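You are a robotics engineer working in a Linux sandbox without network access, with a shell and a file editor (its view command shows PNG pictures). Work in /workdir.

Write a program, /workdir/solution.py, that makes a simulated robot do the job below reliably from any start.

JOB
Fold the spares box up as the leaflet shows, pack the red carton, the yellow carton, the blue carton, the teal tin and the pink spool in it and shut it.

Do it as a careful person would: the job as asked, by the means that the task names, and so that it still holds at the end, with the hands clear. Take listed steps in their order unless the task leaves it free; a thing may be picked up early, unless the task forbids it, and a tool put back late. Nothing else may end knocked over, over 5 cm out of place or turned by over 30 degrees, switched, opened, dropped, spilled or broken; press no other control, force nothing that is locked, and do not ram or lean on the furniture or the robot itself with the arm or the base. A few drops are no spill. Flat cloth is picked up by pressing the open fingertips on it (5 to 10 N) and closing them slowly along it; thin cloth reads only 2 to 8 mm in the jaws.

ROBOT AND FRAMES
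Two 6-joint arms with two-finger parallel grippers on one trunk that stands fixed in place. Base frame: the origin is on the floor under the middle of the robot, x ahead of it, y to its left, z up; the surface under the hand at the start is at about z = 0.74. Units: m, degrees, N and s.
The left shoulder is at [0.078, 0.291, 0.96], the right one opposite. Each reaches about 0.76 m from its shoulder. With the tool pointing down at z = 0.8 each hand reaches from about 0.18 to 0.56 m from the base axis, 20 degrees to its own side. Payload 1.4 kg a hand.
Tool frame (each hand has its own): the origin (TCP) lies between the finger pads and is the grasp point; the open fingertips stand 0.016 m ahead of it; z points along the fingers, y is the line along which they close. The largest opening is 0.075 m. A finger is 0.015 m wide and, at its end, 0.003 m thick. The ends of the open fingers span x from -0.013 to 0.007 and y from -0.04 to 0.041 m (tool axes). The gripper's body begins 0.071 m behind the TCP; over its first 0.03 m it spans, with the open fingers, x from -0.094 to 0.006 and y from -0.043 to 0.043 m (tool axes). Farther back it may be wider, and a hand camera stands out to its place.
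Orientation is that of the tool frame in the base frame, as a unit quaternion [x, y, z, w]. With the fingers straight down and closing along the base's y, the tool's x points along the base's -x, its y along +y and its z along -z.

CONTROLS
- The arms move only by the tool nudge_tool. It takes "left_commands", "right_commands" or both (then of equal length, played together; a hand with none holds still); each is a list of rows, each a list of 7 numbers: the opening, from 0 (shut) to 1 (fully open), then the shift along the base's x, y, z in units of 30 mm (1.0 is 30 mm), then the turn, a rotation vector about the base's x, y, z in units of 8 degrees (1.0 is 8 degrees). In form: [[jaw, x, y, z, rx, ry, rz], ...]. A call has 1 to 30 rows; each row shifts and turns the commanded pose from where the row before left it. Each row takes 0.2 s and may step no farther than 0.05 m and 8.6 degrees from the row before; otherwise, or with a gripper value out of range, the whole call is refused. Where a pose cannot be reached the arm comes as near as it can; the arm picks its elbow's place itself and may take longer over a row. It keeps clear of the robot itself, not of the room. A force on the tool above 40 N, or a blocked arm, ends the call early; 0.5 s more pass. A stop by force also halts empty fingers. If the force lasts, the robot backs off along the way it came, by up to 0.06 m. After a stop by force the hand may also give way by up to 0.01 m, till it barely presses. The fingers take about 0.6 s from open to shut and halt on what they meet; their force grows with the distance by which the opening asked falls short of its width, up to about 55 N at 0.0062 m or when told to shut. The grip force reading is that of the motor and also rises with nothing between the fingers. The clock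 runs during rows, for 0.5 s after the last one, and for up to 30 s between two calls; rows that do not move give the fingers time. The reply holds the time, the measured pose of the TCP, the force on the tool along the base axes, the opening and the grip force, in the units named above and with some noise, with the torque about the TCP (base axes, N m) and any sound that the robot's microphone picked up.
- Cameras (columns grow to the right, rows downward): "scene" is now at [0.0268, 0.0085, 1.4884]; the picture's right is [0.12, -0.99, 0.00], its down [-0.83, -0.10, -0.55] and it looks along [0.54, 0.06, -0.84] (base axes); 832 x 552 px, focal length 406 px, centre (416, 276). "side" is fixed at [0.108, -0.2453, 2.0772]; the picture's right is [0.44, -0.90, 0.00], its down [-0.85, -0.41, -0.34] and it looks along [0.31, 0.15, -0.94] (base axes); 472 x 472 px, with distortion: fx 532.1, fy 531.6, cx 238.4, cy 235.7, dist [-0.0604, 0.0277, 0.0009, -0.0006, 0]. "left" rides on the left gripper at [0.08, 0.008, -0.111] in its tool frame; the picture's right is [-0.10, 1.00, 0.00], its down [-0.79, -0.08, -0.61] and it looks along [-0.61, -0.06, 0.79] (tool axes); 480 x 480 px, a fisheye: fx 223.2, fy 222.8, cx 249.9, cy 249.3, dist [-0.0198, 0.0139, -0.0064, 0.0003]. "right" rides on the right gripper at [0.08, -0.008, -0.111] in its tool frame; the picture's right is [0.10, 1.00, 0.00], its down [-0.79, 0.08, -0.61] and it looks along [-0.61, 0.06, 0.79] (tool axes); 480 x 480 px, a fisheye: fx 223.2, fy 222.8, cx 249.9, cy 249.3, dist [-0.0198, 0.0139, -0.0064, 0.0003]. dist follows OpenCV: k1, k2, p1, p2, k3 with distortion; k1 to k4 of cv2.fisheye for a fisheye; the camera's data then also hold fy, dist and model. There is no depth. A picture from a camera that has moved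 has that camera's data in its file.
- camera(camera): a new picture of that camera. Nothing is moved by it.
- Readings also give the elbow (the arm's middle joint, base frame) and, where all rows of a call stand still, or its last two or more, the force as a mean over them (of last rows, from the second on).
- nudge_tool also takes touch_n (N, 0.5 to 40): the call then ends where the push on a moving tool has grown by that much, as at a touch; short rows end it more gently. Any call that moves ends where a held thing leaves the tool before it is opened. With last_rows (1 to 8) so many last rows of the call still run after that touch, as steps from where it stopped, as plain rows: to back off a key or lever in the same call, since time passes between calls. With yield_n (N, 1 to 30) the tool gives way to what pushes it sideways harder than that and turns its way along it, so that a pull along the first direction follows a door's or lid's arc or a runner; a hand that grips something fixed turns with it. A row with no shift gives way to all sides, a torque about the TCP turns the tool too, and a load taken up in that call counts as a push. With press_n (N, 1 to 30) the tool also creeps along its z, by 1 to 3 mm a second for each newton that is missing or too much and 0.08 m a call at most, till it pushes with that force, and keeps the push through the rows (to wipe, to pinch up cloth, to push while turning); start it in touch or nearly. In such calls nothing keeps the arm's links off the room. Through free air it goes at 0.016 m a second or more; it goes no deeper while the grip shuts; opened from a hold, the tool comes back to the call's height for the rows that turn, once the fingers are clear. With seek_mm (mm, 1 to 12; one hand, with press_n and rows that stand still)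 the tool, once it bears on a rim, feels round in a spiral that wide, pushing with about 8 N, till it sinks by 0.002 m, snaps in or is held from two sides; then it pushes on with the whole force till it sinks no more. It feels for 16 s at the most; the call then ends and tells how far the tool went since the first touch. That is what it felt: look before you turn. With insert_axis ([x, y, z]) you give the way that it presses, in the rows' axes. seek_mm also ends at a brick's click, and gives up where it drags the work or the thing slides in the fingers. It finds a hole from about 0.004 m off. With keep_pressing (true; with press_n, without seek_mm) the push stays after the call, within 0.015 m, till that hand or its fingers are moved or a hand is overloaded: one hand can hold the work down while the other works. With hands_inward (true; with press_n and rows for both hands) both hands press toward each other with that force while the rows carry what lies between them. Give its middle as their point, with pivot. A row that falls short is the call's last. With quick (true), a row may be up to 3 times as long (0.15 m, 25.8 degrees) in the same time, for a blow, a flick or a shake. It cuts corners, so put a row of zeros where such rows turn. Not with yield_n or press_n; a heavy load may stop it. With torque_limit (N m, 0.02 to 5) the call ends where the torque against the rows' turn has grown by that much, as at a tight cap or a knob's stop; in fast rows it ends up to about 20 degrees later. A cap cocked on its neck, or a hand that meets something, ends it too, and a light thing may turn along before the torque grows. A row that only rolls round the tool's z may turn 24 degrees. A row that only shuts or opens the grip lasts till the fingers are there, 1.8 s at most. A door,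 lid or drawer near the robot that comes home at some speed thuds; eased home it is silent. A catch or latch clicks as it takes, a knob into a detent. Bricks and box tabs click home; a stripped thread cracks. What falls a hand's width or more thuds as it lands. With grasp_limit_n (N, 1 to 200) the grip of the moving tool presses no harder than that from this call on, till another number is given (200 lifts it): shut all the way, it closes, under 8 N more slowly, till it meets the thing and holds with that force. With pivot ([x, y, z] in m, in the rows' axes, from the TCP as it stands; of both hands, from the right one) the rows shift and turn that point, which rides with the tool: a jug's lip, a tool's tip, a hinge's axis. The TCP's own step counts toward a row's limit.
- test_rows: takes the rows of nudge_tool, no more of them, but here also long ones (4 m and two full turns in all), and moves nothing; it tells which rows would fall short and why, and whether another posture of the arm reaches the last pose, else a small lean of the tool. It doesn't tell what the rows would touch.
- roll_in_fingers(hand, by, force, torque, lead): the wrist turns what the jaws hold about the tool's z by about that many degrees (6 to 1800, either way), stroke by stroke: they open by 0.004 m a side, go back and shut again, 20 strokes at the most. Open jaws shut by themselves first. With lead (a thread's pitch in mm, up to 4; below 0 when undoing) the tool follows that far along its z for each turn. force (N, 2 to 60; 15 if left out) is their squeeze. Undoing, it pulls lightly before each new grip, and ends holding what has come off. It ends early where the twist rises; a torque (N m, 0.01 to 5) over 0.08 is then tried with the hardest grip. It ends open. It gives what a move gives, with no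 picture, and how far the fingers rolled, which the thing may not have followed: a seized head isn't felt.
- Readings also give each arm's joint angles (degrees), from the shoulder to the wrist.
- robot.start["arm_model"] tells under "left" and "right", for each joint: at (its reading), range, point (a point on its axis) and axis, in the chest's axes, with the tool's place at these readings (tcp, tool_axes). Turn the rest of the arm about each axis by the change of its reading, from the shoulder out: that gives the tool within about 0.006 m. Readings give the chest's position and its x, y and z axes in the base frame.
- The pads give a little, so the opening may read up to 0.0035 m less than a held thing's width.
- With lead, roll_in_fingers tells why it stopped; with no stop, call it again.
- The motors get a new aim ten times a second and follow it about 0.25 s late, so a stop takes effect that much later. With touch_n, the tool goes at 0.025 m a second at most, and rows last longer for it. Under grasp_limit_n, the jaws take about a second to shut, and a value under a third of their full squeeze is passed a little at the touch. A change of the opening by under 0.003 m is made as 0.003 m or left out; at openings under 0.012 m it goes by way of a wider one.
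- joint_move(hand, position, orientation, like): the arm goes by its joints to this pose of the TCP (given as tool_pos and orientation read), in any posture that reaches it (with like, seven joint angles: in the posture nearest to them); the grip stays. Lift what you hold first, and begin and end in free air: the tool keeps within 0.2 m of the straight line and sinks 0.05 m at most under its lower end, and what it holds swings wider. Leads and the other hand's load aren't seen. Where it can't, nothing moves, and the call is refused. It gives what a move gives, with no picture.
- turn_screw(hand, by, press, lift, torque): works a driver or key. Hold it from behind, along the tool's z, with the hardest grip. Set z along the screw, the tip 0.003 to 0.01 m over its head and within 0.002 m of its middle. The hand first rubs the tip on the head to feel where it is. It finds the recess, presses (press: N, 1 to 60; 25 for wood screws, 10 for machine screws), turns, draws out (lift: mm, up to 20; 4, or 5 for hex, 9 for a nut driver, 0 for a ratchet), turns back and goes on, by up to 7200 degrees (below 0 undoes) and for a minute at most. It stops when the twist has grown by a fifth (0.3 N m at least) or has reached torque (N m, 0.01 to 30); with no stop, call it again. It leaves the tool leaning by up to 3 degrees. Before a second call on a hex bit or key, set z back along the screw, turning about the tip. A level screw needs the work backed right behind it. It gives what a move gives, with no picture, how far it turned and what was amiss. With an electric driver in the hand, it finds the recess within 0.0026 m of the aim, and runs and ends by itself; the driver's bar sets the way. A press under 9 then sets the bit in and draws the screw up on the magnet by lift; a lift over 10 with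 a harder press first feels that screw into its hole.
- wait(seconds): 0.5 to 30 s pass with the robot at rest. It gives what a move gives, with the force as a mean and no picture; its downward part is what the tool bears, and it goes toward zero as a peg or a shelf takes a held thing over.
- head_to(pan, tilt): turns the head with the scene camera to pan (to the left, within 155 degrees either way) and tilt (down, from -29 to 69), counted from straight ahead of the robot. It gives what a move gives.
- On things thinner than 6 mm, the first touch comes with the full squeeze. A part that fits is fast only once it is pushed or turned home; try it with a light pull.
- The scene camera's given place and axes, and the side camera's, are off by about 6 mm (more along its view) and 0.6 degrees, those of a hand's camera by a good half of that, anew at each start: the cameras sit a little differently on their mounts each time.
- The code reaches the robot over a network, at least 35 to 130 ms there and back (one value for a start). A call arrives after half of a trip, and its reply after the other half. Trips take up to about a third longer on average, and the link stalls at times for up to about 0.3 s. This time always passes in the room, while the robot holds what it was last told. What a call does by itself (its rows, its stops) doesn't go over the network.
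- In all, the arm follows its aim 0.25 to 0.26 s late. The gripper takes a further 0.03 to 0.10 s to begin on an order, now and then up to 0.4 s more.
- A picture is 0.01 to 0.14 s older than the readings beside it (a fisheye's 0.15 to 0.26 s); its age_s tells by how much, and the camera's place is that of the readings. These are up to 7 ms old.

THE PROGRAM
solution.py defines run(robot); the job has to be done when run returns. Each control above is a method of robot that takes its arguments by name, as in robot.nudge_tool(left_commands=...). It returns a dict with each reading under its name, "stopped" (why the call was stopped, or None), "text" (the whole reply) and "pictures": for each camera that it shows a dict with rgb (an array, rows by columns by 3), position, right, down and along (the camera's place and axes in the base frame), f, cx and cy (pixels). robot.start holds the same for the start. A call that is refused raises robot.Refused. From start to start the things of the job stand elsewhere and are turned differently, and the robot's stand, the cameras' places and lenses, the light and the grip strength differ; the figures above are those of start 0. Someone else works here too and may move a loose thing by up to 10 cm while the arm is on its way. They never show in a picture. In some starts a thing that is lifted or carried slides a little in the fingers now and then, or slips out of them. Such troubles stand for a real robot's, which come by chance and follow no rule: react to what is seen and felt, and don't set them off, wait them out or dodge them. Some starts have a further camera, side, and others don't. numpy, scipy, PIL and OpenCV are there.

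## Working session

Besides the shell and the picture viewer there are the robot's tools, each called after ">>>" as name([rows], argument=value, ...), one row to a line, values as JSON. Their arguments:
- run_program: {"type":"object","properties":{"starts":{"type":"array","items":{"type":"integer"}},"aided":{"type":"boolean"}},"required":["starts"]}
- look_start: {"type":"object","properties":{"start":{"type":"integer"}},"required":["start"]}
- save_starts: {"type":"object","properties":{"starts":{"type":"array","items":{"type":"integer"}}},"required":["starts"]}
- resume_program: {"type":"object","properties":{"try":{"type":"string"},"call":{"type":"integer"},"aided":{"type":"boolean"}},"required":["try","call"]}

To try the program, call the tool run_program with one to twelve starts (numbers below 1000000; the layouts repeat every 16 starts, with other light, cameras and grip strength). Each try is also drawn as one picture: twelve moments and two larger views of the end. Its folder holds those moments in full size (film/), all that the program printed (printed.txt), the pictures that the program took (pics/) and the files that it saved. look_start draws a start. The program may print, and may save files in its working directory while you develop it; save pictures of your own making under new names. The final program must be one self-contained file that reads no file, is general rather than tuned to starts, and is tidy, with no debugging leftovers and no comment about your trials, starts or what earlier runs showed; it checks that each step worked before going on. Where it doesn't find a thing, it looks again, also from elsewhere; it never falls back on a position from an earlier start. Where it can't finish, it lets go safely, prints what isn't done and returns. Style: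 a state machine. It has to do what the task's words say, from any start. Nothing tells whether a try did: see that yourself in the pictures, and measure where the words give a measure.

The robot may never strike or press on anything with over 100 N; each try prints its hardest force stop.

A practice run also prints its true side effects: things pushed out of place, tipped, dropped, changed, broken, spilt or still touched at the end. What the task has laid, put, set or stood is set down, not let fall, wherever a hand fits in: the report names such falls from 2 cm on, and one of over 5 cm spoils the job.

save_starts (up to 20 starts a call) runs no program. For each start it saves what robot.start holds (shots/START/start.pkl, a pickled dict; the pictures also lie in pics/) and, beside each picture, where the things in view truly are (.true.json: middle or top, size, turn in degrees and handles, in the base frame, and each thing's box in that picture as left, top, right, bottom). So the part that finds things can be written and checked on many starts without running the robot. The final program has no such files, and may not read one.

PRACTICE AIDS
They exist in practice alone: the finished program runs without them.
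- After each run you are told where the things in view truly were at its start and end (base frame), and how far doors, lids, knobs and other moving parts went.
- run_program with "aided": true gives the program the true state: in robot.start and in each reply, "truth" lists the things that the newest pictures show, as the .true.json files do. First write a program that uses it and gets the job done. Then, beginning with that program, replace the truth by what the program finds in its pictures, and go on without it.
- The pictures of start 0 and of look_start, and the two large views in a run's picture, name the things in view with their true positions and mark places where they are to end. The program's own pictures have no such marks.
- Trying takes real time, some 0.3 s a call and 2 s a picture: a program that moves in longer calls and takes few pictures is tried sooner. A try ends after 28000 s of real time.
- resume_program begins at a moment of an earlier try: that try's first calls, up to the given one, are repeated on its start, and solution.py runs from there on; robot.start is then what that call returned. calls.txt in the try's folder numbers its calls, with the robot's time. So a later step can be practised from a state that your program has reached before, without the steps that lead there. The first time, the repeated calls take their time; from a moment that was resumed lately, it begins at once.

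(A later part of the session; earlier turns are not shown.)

```bash
cd /workdir && cat src/a_geometry.py src/b_model.py src/c_picture.py
```

```text
"""Folds the spares box, packs the five spares in it and shuts it.

Lengths are in millimetres and angles in degrees, except where the robot is addressed.
Box frame: origin on the table under the middle of the box's floor, u (x) toward the far side,
v (y) toward the front wall, z up.
"""
import cv2
import numpy as np
from scipy import ndimage
from scipy.optimize import least_squares
from scipy.spatial.transform import Rotation

X, Y, Z = np.eye(3)
TABLE_Z = 740.0


# ---------------------------------------------------------------- geometry

def vec(*values):
    return np.array(values, float)


def unit(v):
    v = np.asarray(v, float)
    return v / (np.linalg.norm(v, axis=-1, keepdims=True) + 1e-12)


def sin(degrees):
    return np.sin(np.radians(degrees))


def cos(degrees):
    return np.cos(np.radians(degrees))


def wrap(degrees, period=360.0):
    return (degrees + period / 2) % period - period / 2


def acos(value):
    return np.degrees(np.arccos(np.clip(value, -1, 1)))


def atan(rise, run):
    return np.degrees(np.arctan2(rise, run))


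def bearing(v):
    return atan(v[..., 1], v[..., 0])


def turn(rotvec):
    """Rotation matrix of a rotation vector in degrees."""
    return cv2.Rodrigues(np.radians(np.asarray(rotvec, float)))[0]


def rotvec(matrix):
    return Rotation.from_matrix(matrix[:3, :3]).as_rotvec(degrees=True)


def spin(axis, degrees):
    """Rotation matrices about one axis, for any number of angles."""
    cross, degrees = np.cross(np.eye(3), axis), np.asarray(degrees, float)[..., None, None]
    return np.eye(3) + sin(degrees) * cross + (1 - cos(degrees)) * (cross @ cross)


def pose(rotation=np.eye(3), position=(0, 0, 0)):
    result = np.zeros(np.broadcast_shapes(np.shape(rotation)[:-2], np.shape(position)[:-1]) + (4, 4))
    result[..., :3, :3], result[..., :3, 3], result[..., 3, 3] = rotation, position, 1
    return result


def inverse(frame):
    return pose(frame[:3, :3].T, -frame[:3, :3].T @ frame[:3, 3])


def apply(frame, points):
    """Moves points by a frame, or a list of points by each of many frames."""
    shift = frame[:3, 3] if frame.ndim == 2 else frame[..., None, :3, 3]
    return np.asarray(points, float) @ np.swapaxes(frame[..., :3, :3], -1, -2) + shift


def about(point, rotation, shift=(0, 0, 0)):
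    """The motion that turns about a point by a rotation vector and then shifts."""
    matrix = turn(rotation)
    return pose(matrix, np.asarray(point) - matrix @ point + shift)


def within(polygon, points, margin=0.0):
    """Which plane points lie in a convex polygon, or less than margin outside it."""
    sides = np.roll(polygon, -1, axis=0) - polygon
    normals = unit(sides[:, ::-1] * [1, -1])
    normals *= np.sign(((polygon - polygon.mean(0)) * normals).sum(1))[:, None]
    return (points @ normals.T - (polygon * normals).sum(1)).max(-1) < margin


# ---------------------------------------------------------------- the blank

CARD = 3.0


class Panel:
    """A rigid piece of the blank, given as it lies flat; it reaches out from its crease."""

    def __init__(self, parent, hinge, outward, corners, kinds):
        self.parent = parent
        self.hinge = vec(*hinge, CARD / 2)
        self.outward = vec(*outward, 0)
        self.axis = np.cross(self.outward, Z)
        self.corners = np.array(corners, float)
        self.kinds = kinds  # a letter for each side: c crease, e cut edge, s slit while flat, - none


def strip(parent, v0, v1, half0, half1, kinds):
    corners = [(-half0, v0), (half0, v0), (half1, v1), (-half1, v1)]
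    return Panel(parent, (0, v0), (0, np.sign(v1 - v0)), corners, kinds)


def cut_blank():
    panels = {
        "floor": strip(None, -91.5, 91.5, 101.5, 101.5, "----"),
        "front": strip("floor", 91.5, 140.5, 103, 103, "cs-s"),
        "top": strip("front", 140.5, 147.5, 99, 99, "c---"),
        "inner": strip("top", 147.5, 194, 98, 98, "ceee"),
        "back": strip("floor", -91.5, -141, 103, 103, "cs-s"),
        "lid": strip("back", -141, -313, 97, 97, "c---"),
        "flap": strip("lid", -313, -352.5, 93, 82, "ceee"),
    }
    for name, s in (("near", -1), ("far", 1)):
        def mirrored(*corners):
            return [(s * u, v) for u, v in corners]
        panels[name + " side"] = Panel(
            "floor", (s * 101.5, 0), (s, 0), mirrored((101.5, -88.5), (101.5, 88.5), (151, 88.5), (151, -88.5)), "c-e-")
        panels[name + " front ear"] = Panel(
            name + " side", (0, 88.5), (0, 1),
            mirrored((104.5, 88.5), (149.5, 88.5), (149.5, 128), (140, 148), (104.5, 148)), "ceees")
        panels[name + " back ear"] = Panel(
            name + " side", (0, -88.5), (0, -1),
            mirrored((104.5, -88.5), (149.5, -88.5), (149.5, -125), (140, -143), (104.5, -143)), "ceees")
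        panels[name + " wing"] = Panel(
            "lid", (s * 97, 0), (s, 0), mirrored((97, -303), (97, -146), (122, -161), (139, -190), (139, -288)), "c-eee")
    return panels


PANELS = cut_blank()
NAMES = list(PANELS)


def panel_frames(angles):
    """For each panel the motion from where it lies flat to where the crease angles put it."""
    frames = {}
    for name, panel in PANELS.items():
        if panel.parent is None:
            frames[name] = np.eye(4)
        elif angles.get(name, 0):
            frames[name] = frames[panel.parent] @ about(panel.hinge, panel.axis * angles[name])
        else:
            frames[name] = frames[panel.parent]
    return frames


def hidden(frames, eye, points):
    """Which points some panel hides from the eye."""
    result = np.zeros(len(points), bool)
    for name, panel in PANELS.items():
        back = inverse(frames[name])
        start, ends = apply(back, eye) - Z * CARD / 2, apply(back, points) - Z * CARD / 2
        beyond = ends[:, 2] * np.sign(start[2]) < -CARD
        share = start[2] / np.where(beyond, start[2] - ends[:, 2], 1)
        result |= beyond & within(panel.corners, (start + share[:, None] * (ends - start))[:, :2], 2.0)
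    return result


# ---------------------------------------------------------------- pictures

class Picture:
    """A camera's picture with its lens and its pose as the robot reads it."""

    def __init__(self, data):
        self.rgb = np.ascontiguousarray(data["rgb"])
        axes = np.array([data["right"], data["down"], data["along"]], float).T
        self.pose = pose(Rotation.from_matrix(axes).as_matrix(), 1000 * np.asarray(data["position"], float))
        self.focal = vec(data["f"], data.get("fy", data["f"]))
        self.centre = vec(data["cx"], data["cy"]) - 0.5
        self.fisheye = data.get("model") == "fisheye"
        self.dist = np.asarray(data.get("dist", np.zeros(5)), float)
        red, green, blue = np.moveaxis(np.log(self.rgb.astype(np.float32) + 4), 2, 0)
        # brightness, yellowness and redness; light and shade add to the first alone
        self.tones = np.dstack([(red + green + blue) / 3, (red + green) / 2 - blue, red - green])

    def pixels(self, points):
        """Where points given in the camera's own frame show."""
        x, y, z = np.moveaxis(points, -1, 0)
        k = self.dist
        if self.fisheye:
            radius = np.hypot(x, y) + 1e-9
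            angle = np.arctan2(radius, z)
            gain = angle * np.polyval([k[3], k[2], k[1], k[0], 1], np.minimum(angle, 1.5) ** 2) / radius
            u, v = x * gain, y * gain
        else:
            a, b = x / np.maximum(z, 1), y / np.maximum(z, 1)
            r2 = a * a + b * b
            gain = np.polyval([k[4], k[1], k[0], 1], r2)
            u = a * gain + 2 * k[2] * a * b + k[3] * (r2 + 2 * a * a)
            v = b * gain + 2 * k[3] * a * b + k[2] * (r2 + 2 * b * b)
        return np.stack([u, v], -1) * self.focal + self.centre

    def shows(self, pixels):
        height, width = self.rgb.shape[:2]
        inside = ((pixels > 3) & (pixels < [width - 4, height - 4])).all(-1)
        return inside & (np.linalg.norm(pixels - self.centre, axis=-1) < 236) if self.fisheye else inside

    def sample(self, pixels, image=None):
        grid = pixels.astype(np.float32).reshape(pixels.shape[0], -1, 2)
        values = cv2.remap(self.tones if image is None else image, grid, None, cv2.INTER_LINEAR)
        return values.reshape(pixels.shape[:-1] + values.shape[2:])
```

```bash
cd /workdir && cat src/d_fit.py src/e_arm.py
```

```text
# ---------------------------------------------------------------- fitting the blank's lines to a picture

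class Strokes:
    """The creases and cut edges of the flat blank, in short pieces."""

    def __init__(self):
        rows = []
        for index, panel in enumerate(PANELS.values()):
            for a, b, kind in zip(panel.corners, np.roll(panel.corners, -1, axis=0), panel.kinds):
                if kind != "-":
                    rows += self.pieces(index, a, b, kind, panel.corners.mean(0))
        for s in (-1, 1):
            rows += self.pieces(0, vec(s * 37, 85), vec(s * 75, 85), "o", vec(0, 0))
        self.panel, self.kind, self.middle, self.half, self.out = map(np.array, zip(*rows))

    @staticmethod
    def pieces(index, a, b, kind, inside):
        along = unit(b - a)
        a, b = a + 3 * along, b - 3 * along
        count = max(1, round(np.linalg.norm(b - a) / 19))
        out = vec(along[1], -along[0])
        out *= np.sign(out @ (a - inside))
        return [(index, kind, vec(*(a + (b - a) * (i + 0.5) / count), CARD / 2), vec(*(b - a) / count / 2, 0), vec(*out, 0))
                for i in range(count)]


STROKES = Strokes()


def place_strokes(angles, face):
    """Middles, half lengths, outward directions and normals of the strokes on the given face of the card."""
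    frames = panel_frames(angles)
    each = np.array([frames[name] for name in NAMES])[STROKES.panel]
    middle, half, out = (np.einsum("nij,nj->ni", each[:, :3, :3], v) for v in (STROKES.middle, STROKES.half, STROKES.out))
    normal = each[:, :3, 2]
    return middle + each[:, :3, 3] + normal * np.reshape(face, (-1, 1)) * CARD / 2, half, out, normal


class Evidence:
    """For each visible stroke, how much the picture looks like it at each offset across it."""
    STEP = 0.5

    def __init__(self, picture, camera, angles, reach):
        self.picture = picture
        eye, view = camera[:3, 3], inverse(camera)
        middle, half, out, normal = place_strokes(angles, 0)
        facing = (unit(eye - middle) * normal).sum(1)
        self.face = np.sign(facing)
        middle = middle + normal * self.face[:, None] * CARD / 2

        def show(points):
            return picture.pixels(apply(view, points))
        centre = show(middle)
        along = show(middle + half) - show(middle - half)
        across = unit(along[:, ::-1] * [1, -1])
        scale = ((show(middle + out) - centre) * across).sum(1)
        across *= np.sign(scale)[:, None]
        rim = ((show(middle - normal * self.face[:, None] * CARD) - centre) * across).sum(1)
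        kind = STROKES.kind.copy()
        slits = np.flatnonzero(kind == "s")
        gaps = np.linalg.norm(middle[slits, None] - middle[None, slits], axis=-1)
        paired = ((gaps < 12) & (out[slits] @ out[slits].T < -0.98)).any(1)
        kind[slits[~paired]] = "e"
        keep = picture.shows(centre) & (np.linalg.norm(along, axis=1) > 2.5) & ~hidden(panel_frames(angles), eye, middle)
        keep &= (np.abs(facing) > 0.15) | (kind == "e")
        self.index = np.flatnonzero(keep)
        self.centre, self.across, self.kind = centre[keep], across[keep], kind[keep]
        self.offsets = np.arange(-reach - 5, reach + 5.1, self.STEP)
        self.scores = np.zeros((len(self.index), len(self.offsets)))
        self.clear = np.zeros(self.scores.shape, bool)
        if len(self.index):
            line = show(middle[keep, None] + half[keep, None] * np.linspace(-0.9, 0.9, 10)[:, None])
            grid = line[:, :, None] + self.across[:, None, None] * self.offsets[:, None]
            self.rate(picture.sample(grid), picture.shows(grid), np.abs(scale[keep]), rim[keep])

    def rate(self, tones, shown, scale, rim):
        warm = tones[..., 1] + tones[..., 2]
        usual = np.percentile(warm[:, :, len(self.offsets) // 2], 65)
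        brown = shown & (np.abs(warm - usual) < 0.3)
        self.clear = ndimage.minimum_filter1d(brown.mean(1), 9, axis=1) > 0.85
        for i, profile in enumerate(tones.mean(1)):
            def slope(channel, sigma, order):
                width = sigma / self.STEP
                values = profile[:, channel] - profile[:, channel].mean()
                return ndimage.gaussian_filter1d(values, width, order=order, mode="nearest") * width ** order
            if self.kind[i] == "c":
                score = np.maximum(slope(0, max(1.1, 1.6 * scale[i]), 2), 0) / 0.022
            elif self.kind[i] == "e":
                step = np.hypot(slope(0, 1.1, 1) / 0.04, slope(1, 1.5, 1) / 0.025)
                dark = np.maximum(slope(0, max(1.0, rim[i] / 2), 2), 0) / 0.04
                dark = np.interp(self.offsets + rim[i] / 2, self.offsets, dark)
                score = step if rim[i] < 0.4 else np.maximum(dark, 0.3 * np.minimum(step, 2))
            else:
                score = np.abs(slope(0, max(1.0, (1.8 if self.kind[i] == "o" else 0.9) * scale[i]), 2)) / 0.05
                score = np.interp(self.offsets + (0.8 * scale[i] if self.kind[i] == "s" else 0), self.offsets, score)
            peak = ndimage.maximum_filter1d(score, 13) + 1e-6
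            self.scores[i] = (score / peak) ** 2 * peak ** 2 / (0.5 + peak ** 2) * self.clear[i]

    def shifts(self, camera, angles):
        """How far across themselves the strokes move in the picture with another pose."""
        middle = place_strokes(angles, self.face)[0][self.index]
        return ((self.picture.pixels(apply(inverse(camera), middle)) - self.centre) * self.across).sum(1)


class Fit:
    """Finds the parameters at which the blank's lines best lie on those of some pictures.

    model(x) gives the cameras' poses in the box frame and the crease angles; spread is how far
    each parameter is expected to lie from zero.
    """

    def __init__(self, pictures, model, spread):
        self.pictures, self.model, self.spread = pictures, model, np.asarray(spread, float)
        self.x = np.zeros(len(spread))
        self.random = np.random.default_rng(0)
        self.matched, self.share, self.error = 0, 0.0, self.spread
        self.seen = dict.fromkeys(NAMES, (0, 0))
        for reach, breadth in ((45, 1.0), (20, 0.35), (6, 0), (4, 0)):
            if not self.linearise(reach):
                break
            if breadth:
                self.search(breadth)
            else:
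                self.polish()
        self.cameras, self.angles = model(self.x)

    def linearise(self, reach):
        cameras, angles = self.model(self.x)
        self.evidence = [Evidence(p, c, angles, reach) for p, c in zip(self.pictures, cameras)]
        self.scores = np.vstack([e.scores for e in self.evidence])
        self.offsets = self.evidence[0].offsets
        columns = []
        for step in np.diag(self.spread * 0.01):
            cameras, angles = self.model(self.x + step)
            columns.append(np.concatenate([e.shifts(c, angles) for e, c in zip(self.evidence, cameras)]) / 0.01)
        self.slopes = np.array(columns).T
        return len(self.scores) >= 6

    def search(self, breadth):
        """Cross-entropy search, with the scores blurred as far as the candidates still scatter."""
        now = self.x / self.spread
        mean, cover = np.zeros(len(now)), np.eye(len(now)) * breadth ** 2
        rows = np.arange(len(self.scores))
        widths = vec(0.7, 1.5, 3, 6)
        blurred = np.array([ndimage.gaussian_filter1d(ndimage.maximum_filter1d(
            self.scores, 1 + 2 * int(w), axis=1), w / Evidence.STEP * 0.6, axis=1) for w in widths])
        for _ in range(14):
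            tries = self.random.multivariate_normal(mean, cover, 1500, method="cholesky")
            shifts = tries @ self.slopes.T
            level = np.abs(np.log(shifts.std(0)[:, None] * 0.35 / widths + 1e-9)).argmin(1)
            columns = np.clip((shifts - self.offsets[0]) / Evidence.STEP + 0.5, 0, len(self.offsets) - 1).astype(int)
            merit = blurred[level, rows][rows, columns].sum(1) - 0.25 * ((tries + now) ** 2).sum(1)
            best = tries[np.argsort(-merit)[:60]]
            mean = best.mean(0)
            cover = 0.75 * np.atleast_2d(np.cov(best.T)) + 0.25 * cover
        self.x = (now + mean) * self.spread

    def polish(self):
        """Robust least squares on the nearest peaks."""
        now, step = self.x / self.spread, np.zeros(len(self.x))
        for width in (2.0, 1.5, 1.0, 1.0):
            shifts = self.slopes @ step
            top = (self.scores * np.exp(-0.5 * ((self.offsets - shifts[:, None]) / (2 * width)) ** 2)).argmax(1)
            near = self.scores ** 2 * (np.abs(self.offsets - self.offsets[top, None]) < 1.6) + 1e-12
            peaks = near @ self.offsets / near.sum(1)
            strength = np.sqrt(near.max(1))
            weight = strength / (1 + ((peaks - shifts) / width) ** 2) ** 2
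            normal = (self.slopes.T * weight) @ self.slopes / 0.7 ** 2 + np.eye(len(now))
            step = np.linalg.solve(normal, self.slopes.T @ (weight * peaks) / 0.7 ** 2 - now)
        self.x = (now + step) * self.spread
        self.error = np.sqrt(np.diag(np.linalg.inv(normal))) * self.spread
        self.misses = peaks - self.slopes @ step
        self.hits = (np.abs(self.misses) < 1.5) & (strength > 0.3)
        clear = np.concatenate([e.clear[:, len(self.offsets) // 2] for e in self.evidence]) | self.hits
        panel = np.concatenate([STROKES.panel[e.index] for e in self.evidence])
        self.matched, self.share = int(self.hits.sum()), self.hits.sum() / max(1, clear.sum())
        self.seen = {name: (int(self.hits[panel == i].sum()), int(clear[panel == i].sum())) for i, name in enumerate(NAMES)}


def top_view(picture, camera, height, origin, size, pitch):
    """The picture's tones on a level plane, rows along x and columns along y, and where they are known."""
    x, y = np.mgrid[:size[0], :size[1]] * pitch + np.reshape(origin, (2, 1, 1))
    points = apply(inverse(camera), np.dstack([x, y, np.full(x.shape, height)]))
    pixels = picture.pixels(points)
    return picture.sample(pixels), picture.shows(pixels) & (picture.fisheye | (points[..., 2] > 1))


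def find_blank(picture):
    """A rough pose of the flat blank, from the pattern of its creases in the scene camera's picture."""
    origin, pitch, size = vec(-100, -900), 2.0, (540, 900)
    tones, known = top_view(picture, picture.pose, TABLE_Z + CARD, origin, size, pitch)
    warm = cv2.GaussianBlur(tones[..., 1] + tones[..., 2], (0, 0), 1.5)
    even = ndimage.minimum_filter(known, 9) & (ndimage.morphological_gradient(warm, 7) < 0.15)
    xx, xy, yy = (ndimage.gaussian_filter(tones[..., 0], 1.1, order=order, truncate=6) for order in ((2, 0), (1, 1), (0, 2)))
    middles, halves = (v[STROKES.kind == "c", :2] for v in (STROKES.middle, STROKES.half))
    best = (-np.inf, None)
    for yaw in np.arange(-60, 60, 1.0):
        plane = turn(Z * yaw)[:2, :2]
        total = 0
        for k in (0, 1):
            along, (a, b) = plane[:, k], plane[:, 1 - k]
            stroke = np.zeros((21, 21), np.uint8)
            cv2.line(stroke, *(tuple(np.int32(160 + 150 * s * along[::-1])) for s in (-1, 1)), 255, 1, cv2.LINE_AA, 4)
            ridge = np.clip(a * a * xx + 2 * a * b * xy + b * b * yy, -0.02, 0.02) * even
            ridge = np.maximum(cv2.filter2D(ridge.astype(np.float32), -1, stroke / stroke.sum()), 0) ** 2
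            ridge = cv2.GaussianBlur(ridge, (0, 0), 1.0) - cv2.GaussianBlur(ridge, (0, 0), 4.0)
            ridge = np.pad(ridge, 180)
            for i, j in np.int32(180.5 + middles[np.abs(halves[:, k]) > 1] @ plane.T / pitch):
                total = total + ridge[i:i + size[0], j:j + size[1]]
        if total.max() > best[0]:
            cell = np.unravel_index(total.argmax(), size)
            best = (total.max(), pose(turn(Z * yaw), (*(origin + pitch * np.array(cell)), TABLE_Z)))
    return best[1]


# ---------------------------------------------------------------- an arm

OPEN = 75.0
TIP = vec(0, 0, 15.5)
STIFFNESS = vec(80, 80, 80, 10, 10, 10) * 1000 * np.pi / 180  # N mm per degree
WRIST, CUFF, FOREARM_KINK = vec(-44.4, 0, -166.3), 74.0, 13.77
LIMITS = np.array([(-148, -88, 24, -88, -88, -118), (148, 118, 175, 88, 88, 118)], float)


def room(joints):
    """By how many degrees postures stay clear of the joints' limits."""
    return np.minimum(joints - LIMITS[0], LIMITS[1] - joints).min(-1)


class Goal:
    """Puts a point of the tool (anchor) at a place, with the tool's axes, its opening and the force it exerts."""

    def __init__(self, place, axes, opening=0.0, anchor=TIP, force=(0, 0, 0)):
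        self.place, self.axes, self.opening = np.array(place, float), axes, float(opening)
        self.anchor, self.force = np.array(anchor, float), np.array(force, float)

    @property
    def tool(self):
        return pose(self.axes, self.place - self.axes @ self.anchor)

    def but(self, shift=(0, 0, 0), **changes):
        return Goal(**{**vars(self), "place": self.place + shift, **changes})

    def moved(self, frame):
        rotation = frame[:3, :3]
        return self.but(place=apply(frame, self.place), axes=rotation @ self.axes, force=rotation @ self.force)

    def toward(self, other, share):
        def mix(a, b):
            return a + (b - a) * share
        axes = turn(rotvec(other.axes @ self.axes.T) * share) @ self.axes
        return Goal(mix(self.place, other.place), axes, mix(self.opening, other.opening),
                    mix(self.anchor, other.anchor), mix(self.force, other.force))


class Arm:
    """One arm's kinematics, and the errors that lie between its readings and its true pose."""
    # joint offsets, turn and shift of the camera on its mount, turn and shift of the whole arm
    ERROR_SPREAD = vec(2, 2, 2, 3, 3, 3, 0.4, 0.4, 0.4, 3, 3, 4, 1, 1, 1, 10, 10, 10)
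    WORK_CENTRE = vec(420, -100, TABLE_Z)

    def __init__(self, name, start):
        model = start["arm_model"][name]
        foot, shoulder, _, elbow, cuff, _, _ = 1000 * (np.array(model["point"]) + start["chest position"])
        self.name = name
        self.base = vec(*foot[:2], shoulder[2])
        self.offset, self.upper, self.fore = np.linalg.norm(np.diff([self.base, shoulder, elbow, cuff], axis=0), axis=1)
        self.errors = np.zeros(18)
        self.read(start)
        self.nominal_mount = inverse(self.chain(self.joints)[0]) @ Picture(start["pictures"][name]).pose
        self.aim_here(self.width)

    def chain(self, joints):
        """The tool's pose and each joint's point and axis, for any number of postures."""
        swing, lift, bend, nod, tilt, roll = np.moveaxis(joints, -1, 0)
        plane = spin(Z, swing)
        upper, fore, cuff = (plane @ spin(Y, angle) for angle in (lift, lift + bend - FOREARM_KINK, lift + bend + nod))
        axes = cuff @ spin(X, tilt) @ spin(Z, roll)
        links = [0 * plane[..., 0], self.offset * plane[..., 0], self.upper * upper[..., 2], self.fore * fore[..., 2],
                 CUFF * cuff[..., 2], -WRIST[2] * axes[..., 2]]
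        points = self.base + np.cumsum(np.stack(links, -2), -2)
        hinges = np.stack([plane[..., 2], plane[..., 1], plane[..., 1], plane[..., 1], cuff[..., 0], axes[..., 2]], -2)
        return pose(axes, points[..., 4, :] - axes @ WRIST), points, hinges

    def solve(self, tool):
        """Joint angles for any number of tool poses; out of reach, the arm is stretched."""
        axes = tool[..., :3, :3]
        wrist = tool[..., :3, 3] + axes @ WRIST - self.base
        swing = bearing(wrist)
        m = spin(Z, -swing) @ axes
        slope = atan(m[..., 0, 2], m[..., 2, 2]) % 360
        out, up = np.hypot(wrist[..., 0], wrist[..., 1]) - self.offset - CUFF * sin(slope), wrist[..., 2] - CUFF * cos(slope)
        span = np.hypot(out, up)
        lift = atan(out, up) - acos((self.upper ** 2 + span ** 2 - self.fore ** 2) / (2 * self.upper * span))
        bend = acos((span ** 2 - self.upper ** 2 - self.fore ** 2) / (2 * self.upper * self.fore)) + FOREARM_KINK
        return np.stack([swing, lift, bend, slope - lift - bend, acos(m[..., 1, 2]) - 90, atan(m[..., 1, 0], m[..., 1, 1])], -1)

    def read(self, reply):
        def value(key):
            return np.array(reply[f"{self.name}_{key}"], float)
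        self.joints = self.solve(pose(Rotation.from_quat(value("orientation")).as_matrix(), 1000 * value("tool_pos")))
        self.width, self.grip, self.force = 1000 * float(value("grip_width")), float(value("grip_force")), value("ft_force")

    def aim_here(self, opening):
        """Takes the measured pose as the commanded one."""
        self.aim = self.joints.copy()
        self.goal = Goal(self.at(), self.tool[:3, :3], min(opening, OPEN))

    def skew(self, errors):
        return about(self.WORK_CENTRE, errors[12:15], errors[15:])

    def true_tool(self, joints, errors):
        return self.skew(errors) @ self.chain(joints + errors[:6])[0]

    def mount(self, errors):
        return self.nominal_mount @ pose(turn(errors[6:9]), errors[9:12])

    @property
    def tool(self):
        return self.true_tool(self.joints, self.errors)

    @property
    def camera(self):
        return self.tool @ self.mount(self.errors)

    def at(self, anchor=TIP):
        return apply(self.tool, anchor)

    def joints_for(self, tool):
        return self.solve(inverse(self.skew(self.errors)) @ tool) - self.errors[:6]

    def posture(self, goal):
        """The joint aims for a goal: beyond it by as much as its force makes the joints give."""
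        joints = self.joints_for(goal.tool)
        tool, points, hinges = self.chain(joints)
        return joints + np.cross(hinges, apply(tool, goal.anchor) - points) @ goal.force / STIFFNESS

    def calibrate(self, views, finger_marks):
        """Fits the errors to camera poses seen at some postures and to where the own fingers show."""
        picture, points, pixels, across = finger_marks

        def misfit(errors):
            mount = self.mount(errors)
            parts = [errors / self.ERROR_SPREAD,
                     ((picture.pixels(apply(inverse(mount), points)) - pixels) * across).sum(1) / 0.6]
            for joints, camera in views:
                told, seen = self.true_tool(joints, errors), camera @ inverse(mount)
                below = vec(*seen[:2, 3], TABLE_Z)
                motion = told @ inverse(seen)
                parts += [(apply(motion, below) - below) / 0.7, rotvec(motion) / 0.3]
            return np.concatenate(parts)
        result = least_squares(misfit, self.errors, loss="soft_l1", f_scale=2.0, x_scale=self.ERROR_SPREAD)
        self.errors = result.x
        return np.sqrt(np.mean(result.fun[18:] ** 2))


def find_fingers(pictures, mount):
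    """Points on the open fingers' outline, where a hand's pictures show them, and the outline's normals there."""
    picture = pictures[0]
    red = cv2.GaussianBlur(np.median([p.rgb[..., 0] for p in pictures], axis=0).astype(np.float32), (0, 0), 0.7)
    outline = [(5.7, np.interp(z, (-42.5, -12.6, 13.5), (57.5, 44.3, 40.2)), z) for z in (-36, -28, -20, -6, 0, 5, 10)]
    points = np.array([vec(x, s * y, z) for s in (-1, 1) for x, y, z in outline + [(5.2, 39, 15.5)] * 4])
    outward = np.array([n for s in (-1, 1) for n in [s * Y] * len(outline) + [Z] * 4])

    def show(places):
        return picture.pixels(apply(inverse(mount), places))
    across = unit(show(points + outward) - show(points))
    shifts = np.mgrid[-9:9.1:0.75, -8:8.1:0.5, -9:9.1:0.75].reshape(3, -1).T
    shown = show(points + shifts[:, None])
    contrast = picture.sample(shown + 1.5 * across, red) - picture.sample(shown - 1.5 * across, red)
    pixels = shown[contrast.sum(1).argmax()]
    offsets = np.arange(-3, 3.1, 0.25)
    rise = np.maximum(np.gradient(picture.sample(pixels[:, None] + across[:, None] * offsets[:, None], red), axis=1), 1e-3) ** 3
    return picture, points, pixels + across * (rise @ offsets / rise.sum(1))[:, None], across
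```

```bash
cd /workdir && cat src/f_rig.py src/g_job.py dev/harness.py exp/lib.py
```

```text
# ---------------------------------------------------------------- the robot

HANDS = ("left", "right")
DECK_EDGE, DECK_TOP = 168.0, 855.0


class Trouble(Exception):
    """A step went wrong."""


def stance(yaw=0.0, pitch=0.0, roll=0.0):
    """Tool axes: straight down with the camera behind, turned by roll, tips swung ahead by pitch, all turned by yaw."""
    return turn(Z * yaw) @ turn(-Y * pitch) @ turn(Z * roll) @ np.diag([-1.0, 1.0, -1.0])


def hand_points(opening):
    """Corners of the hand in the tool frame."""
    w = opening / 2
    half = [(6, w + 3, 15), (-7, w + 3, 15), (6, w + 7, -13), (-33, w + 7, -13), (6, w + 26, -55), (-60, w + 26, -55),
            (-94, w + 10, -48), (8, max(43, w + 26), -75), (-94, 43, -75), (-92, 20, -102), (98, 24, -116), (82, 24, -98),
            (70, 24, -133), (30, 8, -111), (-15, 30, -130), (-15, 30, -190), (-75, 30, -190)]
    return np.array([(x, s * y, z) for x, y, z in half for s in (-1, 1)], float)


def deck_gap(goal):
    points = apply(goal.tool, hand_points(goal.opening))
    return np.maximum(points[:, 0] - DECK_EDGE, points[:, 2] - DECK_TOP).min()


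class Rig:
    """Moves the hands to true poses and takes pictures."""

    def __init__(self, robot):
        self.robot = robot
        self.arms = {hand: Arm(hand, robot.start) for hand in HANDS}
        self.head = 1000 * np.asarray(robot.start["pictures"]["scene"]["position"])
        self.heard = ""

    def call(self, control, **arguments):
        reply = getattr(self.robot, control)(**arguments)
        if "left_tool_pos" in reply:
            for arm in self.arms.values():
                arm.read(reply)
        return reply

    def picture(self, camera):
        return Picture(self.call("camera", camera=camera)["pictures"][camera])

    def face(self, place):
        """Turns the head toward a place."""
        sight = np.asarray(place) - self.head
        tilt = atan(-sight[2], np.hypot(*sight[:2]))
        self.call("head_to", pan=float(bearing(sight)), tilt=float(min(tilt, 68)))

    def move(self, paths, speed=120.0, rest=0, free=False, **options):
        """Takes each hand through its goals, at a speed in mm/s: in straight lines or, if free, by its joints."""
        paths = {hand: path if isinstance(path, list) else [path] for hand, path in paths.items()}
        tracks = {hand: [(self.arms[hand].aim, self.arms[hand].goal)] for hand in paths}
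        for leg in range(max(map(len, paths.values()))):
            legs, count = {}, 1
            for hand, path in paths.items():
                (aim, start), end = tracks[hand][-1], path[min(leg, len(path) - 1)]
                end_aim = self.arms[hand].posture(end)
                if room(end_aim) < -3:
                    raise Trouble(f"the {hand} hand can't reach its place")
                way = np.linalg.norm(apply(self.arms[hand].chain(end_aim)[0] - self.arms[hand].chain(aim)[0], TIP))
                way = max(way, abs(end.opening - start.opening) / 2, 3.5 * np.abs(end_aim - aim).max(),
                          4.5 * np.linalg.norm(rotvec(end.axes @ start.axes.T)))
                legs[hand], count = (aim, start, end_aim, end), max(count, int(np.ceil(way / (0.2 * speed))))
            for hand, (aim, start, end_aim, end) in legs.items():
                for share in np.arange(1, count + 1) / count:
                    goal = start.toward(end, share)
                    joints = aim + (end_aim - aim) * share
                    tracks[hand].append((joints if free else self.arms[hand].posture(goal), goal))
        return self.play({hand: track + track[-1:] * rest for hand, track in tracks.items()}, options)

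    def rows(self, hand, track):
        arm = self.arms[hand]
        poses = [arm.chain(np.clip(joints, *LIMITS))[0] for joints, _ in track]
        return np.array([[np.clip(goal.opening / OPEN, 0, 1), *(b[:3, 3] - a[:3, 3]) / 30, *rotvec(b @ inverse(a)) / 8]
                         for a, b, (_, goal) in zip(poses, poses[1:], track[1:])])

    def play(self, tracks, options):
        """Sends tracks of joint aims as rows; tells whether they ran to their end."""
        rows = {hand: self.rows(hand, track) for hand, track in tracks.items()}
        steps = np.vstack(list(rows.values()))
        if np.linalg.norm(steps[:, 1:4], axis=1).max() > 1.6 or np.linalg.norm(steps[:, 4:], axis=1).max() > 1.06:
            return self.play({hand: track[:1] + [step for a, b in zip(track, track[1:]) for step in (((a[0] + b[0]) / 2, b[1]), b)]
                              for hand, track in tracks.items()}, options)
        total = len(steps) // len(rows)
        for first in range(0, total, 30):
            reply = self.call("nudge_tool", **{f"{hand}_commands": rows[hand][first:first + 30].tolist() for hand in rows}, **options)
            self.heard += reply["text"]
            for hand, track in tracks.items():
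                arm = self.arms[hand]
                joints, arm.goal = track[min(first + 30, total)]
                arm.aim = np.clip(joints, *LIMITS)
                if reply["stopped"] or f"{hand} hand out of reach" in reply["text"]:
                    arm.aim_here(arm.width if reply["stopped"] and arm.grip < 3 else arm.goal.opening)
            if "out of reach" in reply["text"]:
                raise Trouble("a hand fell short of its way")
            if reply["stopped"]:
                if "touch_n" in options:
                    return False
                raise Trouble(reply["stopped"])
        return True


# ---------------------------------------------------------------- the job

PARKED = {"left": Goal((290, 450, 930), stance(30, 15), OPEN), "right": Goal((230, -570, 950), stance(-55, 20), OPEN)}


class Job:
    def __init__(self, robot):
        self.rig = Rig(robot)
        self.arms = self.rig.arms
        self.box = None
        self.angles = dict.fromkeys(NAMES[1:], 0.0)
        self.head_error = np.eye(4)

    def survey(self):
        self.rig.move(PARKED, 150, free=True)
        self.rig.face((430, -200, TABLE_Z))
        picture = self.rig.picture("scene")
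        box = find_blank(picture)

        def placed(x):
            return box @ about((0, -80, 0), Z * x[0], (x[1], x[2], 0))
        fit = Fit([picture], lambda x: ([inverse(placed(x)) @ picture.pose @ pose(turn(x[3:6]), x[6:])], {}),
                  [1.5, 8, 8, 0.4, 0.4, 0.4, 3, 3, 6])
        self.box, self.head_error = placed(fit.x), pose(turn(fit.x[3:6]), fit.x[6:])

    def viewpoints(self, hand, count):
        """Well spread poses from which a hand's camera sees the flat blank."""
        arm, random, found = self.arms[hand], np.random.default_rng(0), []
        for _ in range(600):
            v = random.uniform(-40, 190) if hand == "left" else random.uniform(-300, 110)
            place = apply(self.box, (random.uniform(-90, 80), v, random.uniform(55, 110)))
            yaw = bearing(place - arm.base) + random.uniform(-50, 50)
            goal = Goal(place, stance(yaw, random.uniform(0, 42), random.uniform(-75, 75)), OPEN)
            joints = arm.posture(goal)
            lowest = apply(goal.tool, hand_points(OPEN))[:, 2].min()
            if room(joints) > 10 and deck_gap(goal) > 40 and lowest > TABLE_Z + 50:
                found.append((joints, goal))
            if len(found) == 60:
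                break
        chosen = found[:1]
        while len(chosen) < min(count, len(found)):
            chosen.append(max(found, key=lambda a: min(np.linalg.norm((a[0] - b[0]) * [2, 1, 1, 1, 2, 0.7]) for b in chosen)))
        return [goal for _, goal in sorted(chosen, key=lambda a: a[0][5])]

    def calibrate(self):
        for hand, arm in self.arms.items():
            views, pictures = [], []
            for goal in self.viewpoints(hand, 8):
                self.rig.move({hand: goal}, 150, rest=2, free=True)
                pictures.append(self.rig.picture(hand))
                camera, tip = inverse(self.box) @ arm.camera, apply(inverse(self.box), arm.at())
                fit = Fit(pictures[-1:], lambda x: ([about(tip, x[:3], x[3:]) @ camera], {}), [3, 3, 3, 10, 10, 8])
                if fit.share > 0.65 and fit.matched > 40:
                    views.append((arm.joints, self.box @ fit.cameras[0]))
            e = arm.calibrate(views, find_fingers(pictures, arm.nominal_mount))
            log(hand, len(views), e, arm.errors)
            self.rig.move({hand: PARKED[hand]}, 150, free=True)

# ================= development harness
import pickle, base64, zlib, traceback
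np.set_printoptions(precision=1,suppress=True,linewidth=200)
LOG=open('log.txt','w')
def log(*a): print(*a,file=LOG,flush=True)
TN={'right side':'near side','left side':'far side','right front ear':'near front ear','left front ear':'far front ear','right back ear':'near back ear','left back ear':'far back ear','front wall':'front','wall top':'top','inner wall':'inner','back wall':'back','lid':'lid','right lid wing':'near wing','left lid wing':'far wing','lid flap':'flap'}
AB={'near side':'Sn','far side':'Sf','near front ear':'FEn','far front ear':'FEf','near back ear':'BEn','far back ear':'BEf','front':'FW','top':'WT','inner':'IW','back':'BW','lid':'L','near wing':'Wn','far wing':'Wf','flap':'Fl'}
class DEV:
    n=0; tag=None; out=[]; T={}; cur={}; last=None; job=None; trace=[]
def I(v): return '['+' '.join('%d'%round(x) for x in v)+']'
def tang(n): return [t['now'] for k,t in DEV.T.items() if TN.get(k[11:])==n][0]
def truth():
    b=DEV.cur.get('spares box')
    return ' '.join('%s=%.0f'%(AB[TN[n[11:]]],t['now']) for n,t in sorted(DEV.cur.items()) if 'now' in t and abs(t['now'])>0.9)+(' box%s %d%s'%(I(1000*np.array(b['centre'])-[0,0,741.5]),wrap(b['yaw']+180),' tilt%d'%b['tilt'] if b['tilt'] else '') if b else '')
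def state(tag,*hands):
    j=DEV.job
    log(DEV.n,tag,*['%s%s F%s w%.1f g%.0f'%(h[0].upper(),apply(inverse(j.box),j.arms[h].at(j.arms[h].goal.anchor)),I(j.arms[h].force@j.box[:3,:3]),j.arms[h].width,j.arms[h].grip) for h in hands],truth())
_call=Rig.call
def call(self,control,**kw):
    DEV.n+=1
    r=_call(self,control,**kw)
    if 'truth' in r: DEV.cur={t['name']:t for t in r['truth']}; DEV.T.update(DEV.cur)
    if control=='camera':
        j=DEV.job; c=kw['camera']
        DEV.out.append(dict(r,n=DEV.n,T=dict(DEV.T),last=DEV.last,box=j.box,angles=dict(j.angles),cam=j.arms[c].camera if c in j.arms else None,head=j.head_error,tools={h:(a.tool,a.width) for h,a in j.arms.items()}))
    else:
        DEV.last=r
        ex=[l for l in r['text'].split('\n') if not l.startswith(('time_s','left_','right_','chest','head','left joints','right joints'))]
        if ex: log('   !',DEV.n,ex)
    return r
Rig.call=call
_play=Rig.play
def play(self,tracks,options):
    r=_play(self,tracks,options)
    for h,t in tracks.items(): DEV.trace.append((h,np.array([x[0] for x in t]),self.arms[h].joints,t[-1][1].force))
    return r
Rig.play=play
def plain(o):
    if isinstance(o,(Goal,Arm)): return ('#obj',type(o).__name__,plain(vars(o)))
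    if isinstance(o,dict): return {k:plain(v) for k,v in o.items()}
    return o
def unplain(o):
    if isinstance(o,tuple) and len(o)==3 and isinstance(o[0],str) and o[0]=='#obj':
        x=object.__new__(globals()[o[1]]); vars(x).update(unplain(o[2])); return x
    if isinstance(o,dict): return {k:unplain(v) for k,v in o.items()}
    return o
def checkpoint(tag):
    pickle.dump(dict(n=DEV.n,tag=tag,T=DEV.T,job=plain({k:v for k,v in vars(DEV.job).items() if k!='rig'}),rig={k:v for k,v in vars(DEV.job.rig).items() if k not in('robot','arms','heard')}),open(f'ck_{DEV.n}.pkl','wb'))
    log('CHECKPOINT',DEV.n,tag,'t=%.0f'%(DEV.last or {}).get('time_s',0))
def run(robot):
    if RESUME:
        s=pickle.loads(zlib.decompress(base64.b64decode(RESUME))); j=object.__new__(Job); vars(j).update(unplain(s['job']))
        j.rig=object.__new__(Rig); vars(j.rig).update(s['rig'],robot=robot,arms=j.arms,heard=''); DEV.n=s['n']; DEV.T=s['T']; DEV.tag=s['tag']
    else: j=Job(robot)
    DEV.job=j
    try: main(j)
    except Exception: log(traceback.format_exc()[-700:])
    pickle.dump(DEV.out,open('out.pkl','wb')); pickle.dump(DEV.trace,open('trace.pkl','wb'))

def go(tag,h,g,speed=40,rest=0,**o):
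    j=DEV.job
    r=j.rig.move({h:[x.moved(j.box) for x in (g if isinstance(g,list) else [g])]},speed,rest,**o)
    if tag: state(tag,h)
    return r
def here(h): return DEV.job.arms[h].goal.moved(inverse(DEV.job.box))
def rise(h,z,**ch):
    g=here(h).but(force=(0,0,0),**ch); go('',h,[g,g.but((0,0,z-g.place[2]))],80)
def look(h,loose={},shift=4,head=True):
    j=DEV.job
    p=j.rig.picture(h); cam=j.arms[h].camera; tip=j.arms[h].at(); names=list(loose)
    def placed(x): return j.box@about((0,0,0),Z*x[0],(x[1],x[2],0))
    def model(x): return [inverse(placed(x))@about(tip,(x[3],x[4],0),Z*x[5])@cam],{**j.angles,**{n:j.angles[n]+d for n,d in zip(names,x[6:])}}
    f=Fit([p],model,[shift/3,shift,shift,.4,.4,1]+list(loose.values()))
    j.box=placed(f.x); j.angles=f.angles
    if head: j.rig.picture('scene')
    log('  look',len(DEV.out)-1-head,f.matched,'%.2f'%f.share,f.x[:6],' '.join('%s %.0f(%.0f)'%(AB[n],f.angles[n],tang(n)) for n in names))
def stages(*fs):
    names=[f.__name__ for f in fs]; k=names.index(DEV.tag)+1 if DEV.tag else 0
    for f in fs[k:]: f(DEV.job); checkpoint(f.__name__)
def cal(j):
    j.survey(); j.calibrate(); j.rig.face(apply(j.box,(0,-40,0))); j.rig.picture('scene')
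def drag(h,at,R,shift,N=8):
    j=DEV.job; g=Goal(at,R,70)
    go('',h,g.but((0,0,70)),150,free=True); go('',h,g.but((0,0,-2)),60); g=g.but(force=(0,0,-N)); go('',h,g)
    go('drag',h,g.but(shift,force=g.force+0.45*N*unit(shift)),60,rest=2); rise(h,70)
    j.box=j.box@pose(position=shift); look(h,shift=12)
def ratchet(h,name,L,along,sign,target,tilt=45,N=24):
    """one stage"""
    j=DEV.job; P=PANELS[name]; A=j.arms[h]; rest=j.angles[name]; out=P.outward
    c=P.hinge+np.abs(P.axis)*along+Z*1.5
    R0=np.array([np.cross(-sign*out,-Z),-sign*out,-Z]).T
    first=rest<3
    a=14 if first else min(69-L*cos(rest),L+7)
    def G(phi,w,o=None,N=N,side=0): return Goal(c-out*(a+2.7),turn(P.axis*phi)@R0,w if o is None else o,(0,sign*(w/2+2.7),15.5),-Z*N-out*side)
    w0=min(75,a+L*cos(rest)+8); p0=-3.5 if first else -1
    go('',h,G(0,w0,N=0).but(Z*70),150,free=True,grasp_limit_n=200)
    go('',h,G(p0,w0,N=0).but(Z*7),70,rest=2)
    go('',h,[G(p0,w0,N=0).but(-Z*1.5),G(p0,w0)],30)
    s=L*sin(rest-p0)-a*sin(p0)-2.5
    def width(phi,th): return a*cos(phi)+L*cos(th-phi)+1.5*sin(th-phi)-1.5*sin(phi) if th<90+phi else (a*sin(th)+1.5-1.5*cos(th))/sin(th-phi)
    def stick(phi): return phi+90-acos((s+a*sin(phi))/L)
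    if rest<55:
        go('sq',h,G(p0,width(p0,rest),0,side=4),rest=6,grasp_limit_n=13)
        for phis,S in (((5,),14),((12,),15),((20,),16),((30,),16.1),((tilt,),16.2)):
            go(f'p{phis[-1]} exp{stick(phis[-1]):.0f}',h,[G(p,min(A.width,width(p,stick(p))),0,side=5) for p in phis],grasp_limit_n=S if rest<15 else 12)
        w=A.width; phi=tilt
        go('end',h,G(phi,w,0),rest=2); w=A.width
    else:
        r=L-15; path=[G(p0,width(p0,rest))]
        for th in list(range(int(rest)+10,target-4,10))+[target]:
            phi=min(tilt,atan(r*sin(th),a+r*cos(th)),(th-rest)*1.0); w=width(phi,th); path.append(G(phi,w))
        k=len(path)//2
        go('mid',h,path[:k],grasp_limit_n=200); go('mid',h,path[k:-2]); go('end',h,path[-2:],rest=3)
    go('',h,G(phi*0.7,75),rest=2,grasp_limit_n=200)
    go('',h,[G(phi*0.5,75,N=0),G(0,75,N=0).but(Z*70)],70,rest=1)
    j.angles[name]=tang(name)+3
    look(h,{name:8})
```

```bash
cd /workdir && cat exp/e3.py exp/e4.py exp/e5.py exp/e6.py; cat dev/vis.py dev/mont.py; cat shots/11/*.true.json 2>/dev/null | head -c 3000; ls shots/11 shots/11/pics start0 start0/pics
```

```text
def main(j):
    def go(tag,h,g,speed=40,rest=0,**o):
        j.rig.move({h:[x.moved(j.box) for x in (g if isinstance(g,list) else [g])]},speed,rest,**o)
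        if tag: state(tag+' Sn%.1f'%(tang('near side')),h)
    A=j.arms['right']
    g=A.goal.moved(inverse(j.box)).but(opening=75,force=(0,0,0))
    go('','right',g,rest=2,grasp_limit_n=200)
    go('up','right',g.but((0,0,70)))
    j.box=j.box@pose(position=(7,0,0))
    go('','right',Goal((-165,-40,60),stance(0,25,90),0),150)
    H=Goal((50,55,3),stance(-50,35),60)
    go('','left',H.but((0,0,60)),150,free=True)
    go('','left',H)
    go('hold','left',H.but(force=(0,0,-22)))
    def P(th,f=0,s=14,pitch=20):
        n=vec(sin(th),0,cos(th)); d=vec(-cos(th),0,sin(th)); c=vec(-101.5,-20,1.5)
        if th<90-pitch: p=c+49.5*d-1.5*n+s*vec(sin(pitch),0,-cos(pitch))-4*vec(cos(pitch),0,sin(pitch))
        else: p=c+(49.5-s)*d-4*n
        return Goal(p,stance(0,pitch,90),0,force=f*n)
    S=P(22)
    go('','right',S.but((-10,0,40)),100)
    go('','right',S.but((-10,0,0)))
    go('in','right',S.but(force=(1.5,0,0)))
    last=25
    for top in (90,105,120,135,150,165):
        go(f'to{top}','right',[P(t,2+t/18) for t in list(range(int(last)+5,top,10))+[top]],rest=2)
        if top in(90,150): j.rig.picture('scene')
        if tang('near side')<top-15:
            go('more','right',P(tang('near side')+10,15),rest=2)
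        a=tang('near side'); last=a*0.6-12
        go(f'back','right',[P(t,f) for t,f in zip(np.linspace(a,last,6),(6,4,2,0,-1,-1))],rest=2)
        if a<top-15: break
    checkpoint('folded')
    j.rig.picture('scene')
def main(j):
    def go(tag,h,g,speed=40,rest=0,**o):
        j.rig.move({h:[x.moved(j.box) for x in (g if isinstance(g,list) else [g])]},speed,rest,**o)
        if tag: state(tag+' Sn%.1f'%(tang('near side')),h)
    A=j.arms['right']
    g=A.goal.moved(inverse(j.box)).but(force=(0,0,0))
    go('up','right',[g.but((-10,0,20)),g.but((-10,0,50))],rest=2)
    def P(th,f=0,s=14,pitch=20):
        pitch=np.interp(th,(70,120),(20,0)); s=np.interp(th,(70,120),(18,16))
        n=vec(sin(th),0,cos(th)); d=vec(-cos(th),0,sin(th)); c=vec(-101.5,-30,1.5)
        if th<90-pitch: p=c+49.5*d-1.5*n+s*vec(sin(pitch),0,-cos(pitch))-4*vec(cos(pitch),0,sin(pitch))
        else: p=c+(49.5-s)*d-4*n
        return Goal(p,stance(0,pitch,90),0,force=f*n)
    last=tang('near side')
    S=P(last)
    go('','right',S.but((-10,0,0)))
    for top in (135,150,165,180):
        go(f'to{top}','right',[P(t,min((t-last)/7,1+t/22)) for t in list(range(int(last)+5,top,10))+[top]],rest=2)
        if top==180:
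            go('more','right',P(180,20),rest=2)
            j.rig.picture('right')
        a=tang('near side'); last=a*0.6-12
        go(f'back','right',[P(t,f) for t,f in zip(np.linspace(a,last,6),(7,5,3,1,-1,-1))],rest=2)
        if a<top-25: break
    checkpoint('folded')
    j.rig.picture('right')
def main(j):
    j.rig.move(PARKED,150,free=True)
    rnd=np.random.default_rng(1); data=[]
    def rows(h,Ts,o):
        Ts=[j.arms[h].chain(j.arms[h].aim)[0]]+list(Ts)
        return [[o,*(b[:3,3]-a[:3,3])/30,*rotvec(b@inverse(a))/8] for a,b in zip(Ts,Ts[1:])]
    def sample(h,p,d,n=26,step=7):
        A=j.arms[h]
        for _ in range(300):
            R=stance(bearing(p-A.base)+rnd.uniform(-70,70),rnd.uniform(-25,50),rnd.uniform(-130,130))
            Ts=pose(R,p+d*step*np.arange(n,-1,-1)[:,None])
            if room(A.solve(Ts)).min()>4: return Ts
    while len(data)<420:
        c=vec(rnd.uniform(300,500),rnd.uniform(-200,0),rnd.uniform(760,860))
        d=unit(vec(rnd.uniform(-.4,.2),1,rnd.uniform(-.1,.1)))
        P={'left':sample('left',c+rnd.normal(0,25,3),d),'right':sample('right',c+rnd.normal(0,25,3),-d,step=3)}
        if any(v is None for v in P.values()): continue
        o={h:float(rnd.integers(2)) for h in HANDS}
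        try: r=j.rig.robot.test_rows(**{h+'_commands':rows(h,P[h],o[h]) for h in HANDS})
        except j.rig.robot.Refused as e: log(e); return
        data.append((P,o,{k:v for k,v in r.items() if k!='pictures'}))
    while len(data)<700:
        c=vec(rnd.uniform(100,170),rnd.uniform(-560,0),rnd.uniform(750,840))
        d=unit(vec(1,0,0) if rnd.random()<.7 else vec(.3,0,1))
        P={'right':sample('right',c,d)}
        if P['right'] is None: continue
        o={'right':float(rnd.integers(2))}
        r=j.rig.robot.test_rows(right_commands=rows('right',P['right'],o['right']))
        data.append((P,o,{k:v for k,v in r.items() if k!='pictures'}))
    pickle.dump(data,open('tr.pkl','wb'))
    for k in (0,1,2,500,501): log(str(data[k][2])[:900])
def dr(j): drag('right',(0,-60,3),stance(0,10),(-20,0,0))
def near(j):
    for k in range(4):
        ratchet('right','near side',49.5,0,-1,150,42)
        if j.angles['near side']>80: break
def far(j):
    for k in range(4):
        ratchet('right','far side',49.5,0,1,150,45)
        if j.angles['far side']>80: break
def main(j): stages(cal,dr,near,far)
import glob,pickle,time
for f in sorted(glob.glob('/workdir/src/[a-e]_*.py')): exec(compile(open(f).read(),f,'exec'))
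from PIL import Image
np.set_printoptions(precision=1,suppress=True,linewidth=200)
def runout(n,s='*'): return pickle.load(open(glob.glob('/workdir/runs/%03d_start%s/out.pkl'%(n,s))[0],'rb'))
def toolpose(L,h): return pose(Rotation.from_quat(L[h+'_orientation']).as_matrix(),1000*np.array(L[h+'_tool_pos']))
def drawfit(fit,k=0,S=2,crop=None):
    e=fit.evidence[k]; p=e.picture; o=sum(len(x.index) for x in fit.evidence[:k])
    im=cv2.resize(p.rgb,None,fx=S,fy=S,interpolation=cv2.INTER_CUBIC); im=(255*(im/255.)**0.8).astype(np.uint8)
    m,hf,_,_=place_strokes(fit.angles,e.face); v=inverse(fit.cameras[k])
    for j,i in enumerate(e.index):
        a,b=((p.pixels(apply(v,np.array([m[i]-.4*hf[i],m[i]+.4*hf[i]])))+.5)*S-.5)*16
        cv2.line(im,tuple(a.astype(int)),tuple(b.astype(int)),(0,255,0) if fit.hits[o+j] else (255,0,0) if e.clear[j,len(e.offsets)//2] else (0,0,255),1,cv2.LINE_AA,4)
    if p.fisheye: return np.ascontiguousarray(im[::-1,::-1][int(100*S):])
    c=(p.pixels(apply(v,vec(0,-60,20)))*S).astype(int); im=np.pad(im,((600,600),(600,600),(0,0)))
    return im[c[1]+600-int(190*S):c[1]+600+int(190*S),c[0]+600-int(240*S):c[0]+600+int(240*S)]
def sheet(ims,n,f='/tmp/a.png'):
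    ims=[cv2.resize(i,ims[0].shape[1::-1]) for i in ims]
    while len(ims)%n: ims.append(ims[0]*0)
    Image.fromarray(np.vstack([np.hstack(ims[i:i+n]) for i in range(0,len(ims),n)])).save(f)
# usage: mont.py [rNNN] [sSIZE] [indices into the run's shots]
import sys,glob,numpy as np,cv2
sys.path.insert(0,'/workdir/dev')
from cam import *
a=sys.argv[1:]
run=sorted(glob.glob('/workdir/runs/*'))[-1]
if a and a[0].startswith('r'): run=glob.glob('/workdir/runs/%03d*'%int(a.pop(0)[1:]))[0]
S=400
if a and a[0].startswith('s'): S=int(a.pop(0)[1:])
out=pickle.load(open(run+'/out.pkl','rb'))
ims=[];ctr=[0.44,-0.16,0.76]
for i in (map(int,a) if a else range(len(out))):
    r=out[i]; (f,c),=r['pictures'].items(); im=c['rgb']
    for t in r.get('truth',[]):
        if t['name']=='spares box': ctr=np.array(t['centre'])+[0,0,.04]
    if f in('scene','side'):
        p=proj(c,ctr); h=0.25*c['f']/np.linalg.norm(np.array(ctr)-c['position']); k=2*h/S
        im=cv2.warpAffine(im,np.array([[k,0,p[0]-h],[0,k,p[1]-h]]),(S,S),flags=cv2.INTER_CUBIC|cv2.WARP_INVERSE_MAP)
    else: im=cv2.resize(np.ascontiguousarray(im[::-1,::-1][80:,30:430]),(S,S),interpolation=cv2.INTER_CUBIC)
    im=(255*(im/255.)**0.8).astype(np.uint8)
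    cv2.putText(im,f'{i} {f}',(3,14),0,0.5,(0,255,255),1); ims.append(im)
n=min(len(ims),1600//S)
while len(ims)%n: ims.append(ims[0]*0)
Image.fromarray(np.vstack([np.hstack(ims[i:i+n]) for i in range(0,len(ims),n)])).save('/tmp/a.png')
shots/11:
pics
start.pkl

shots/11/pics:
000_left.json
000_left.png
000_left.true.json
000_right.json
000_right.png
000_right.true.json
000_scene.json
000_scene.png
000_scene.true.json
000_side.json
000_side.png
000_side.true.json

start0:
pics

start0/pics:
000_left.json
000_left.png
000_right.json
000_right.png
000_scene.json
000_scene.png
000_side.json
000_side.png
```

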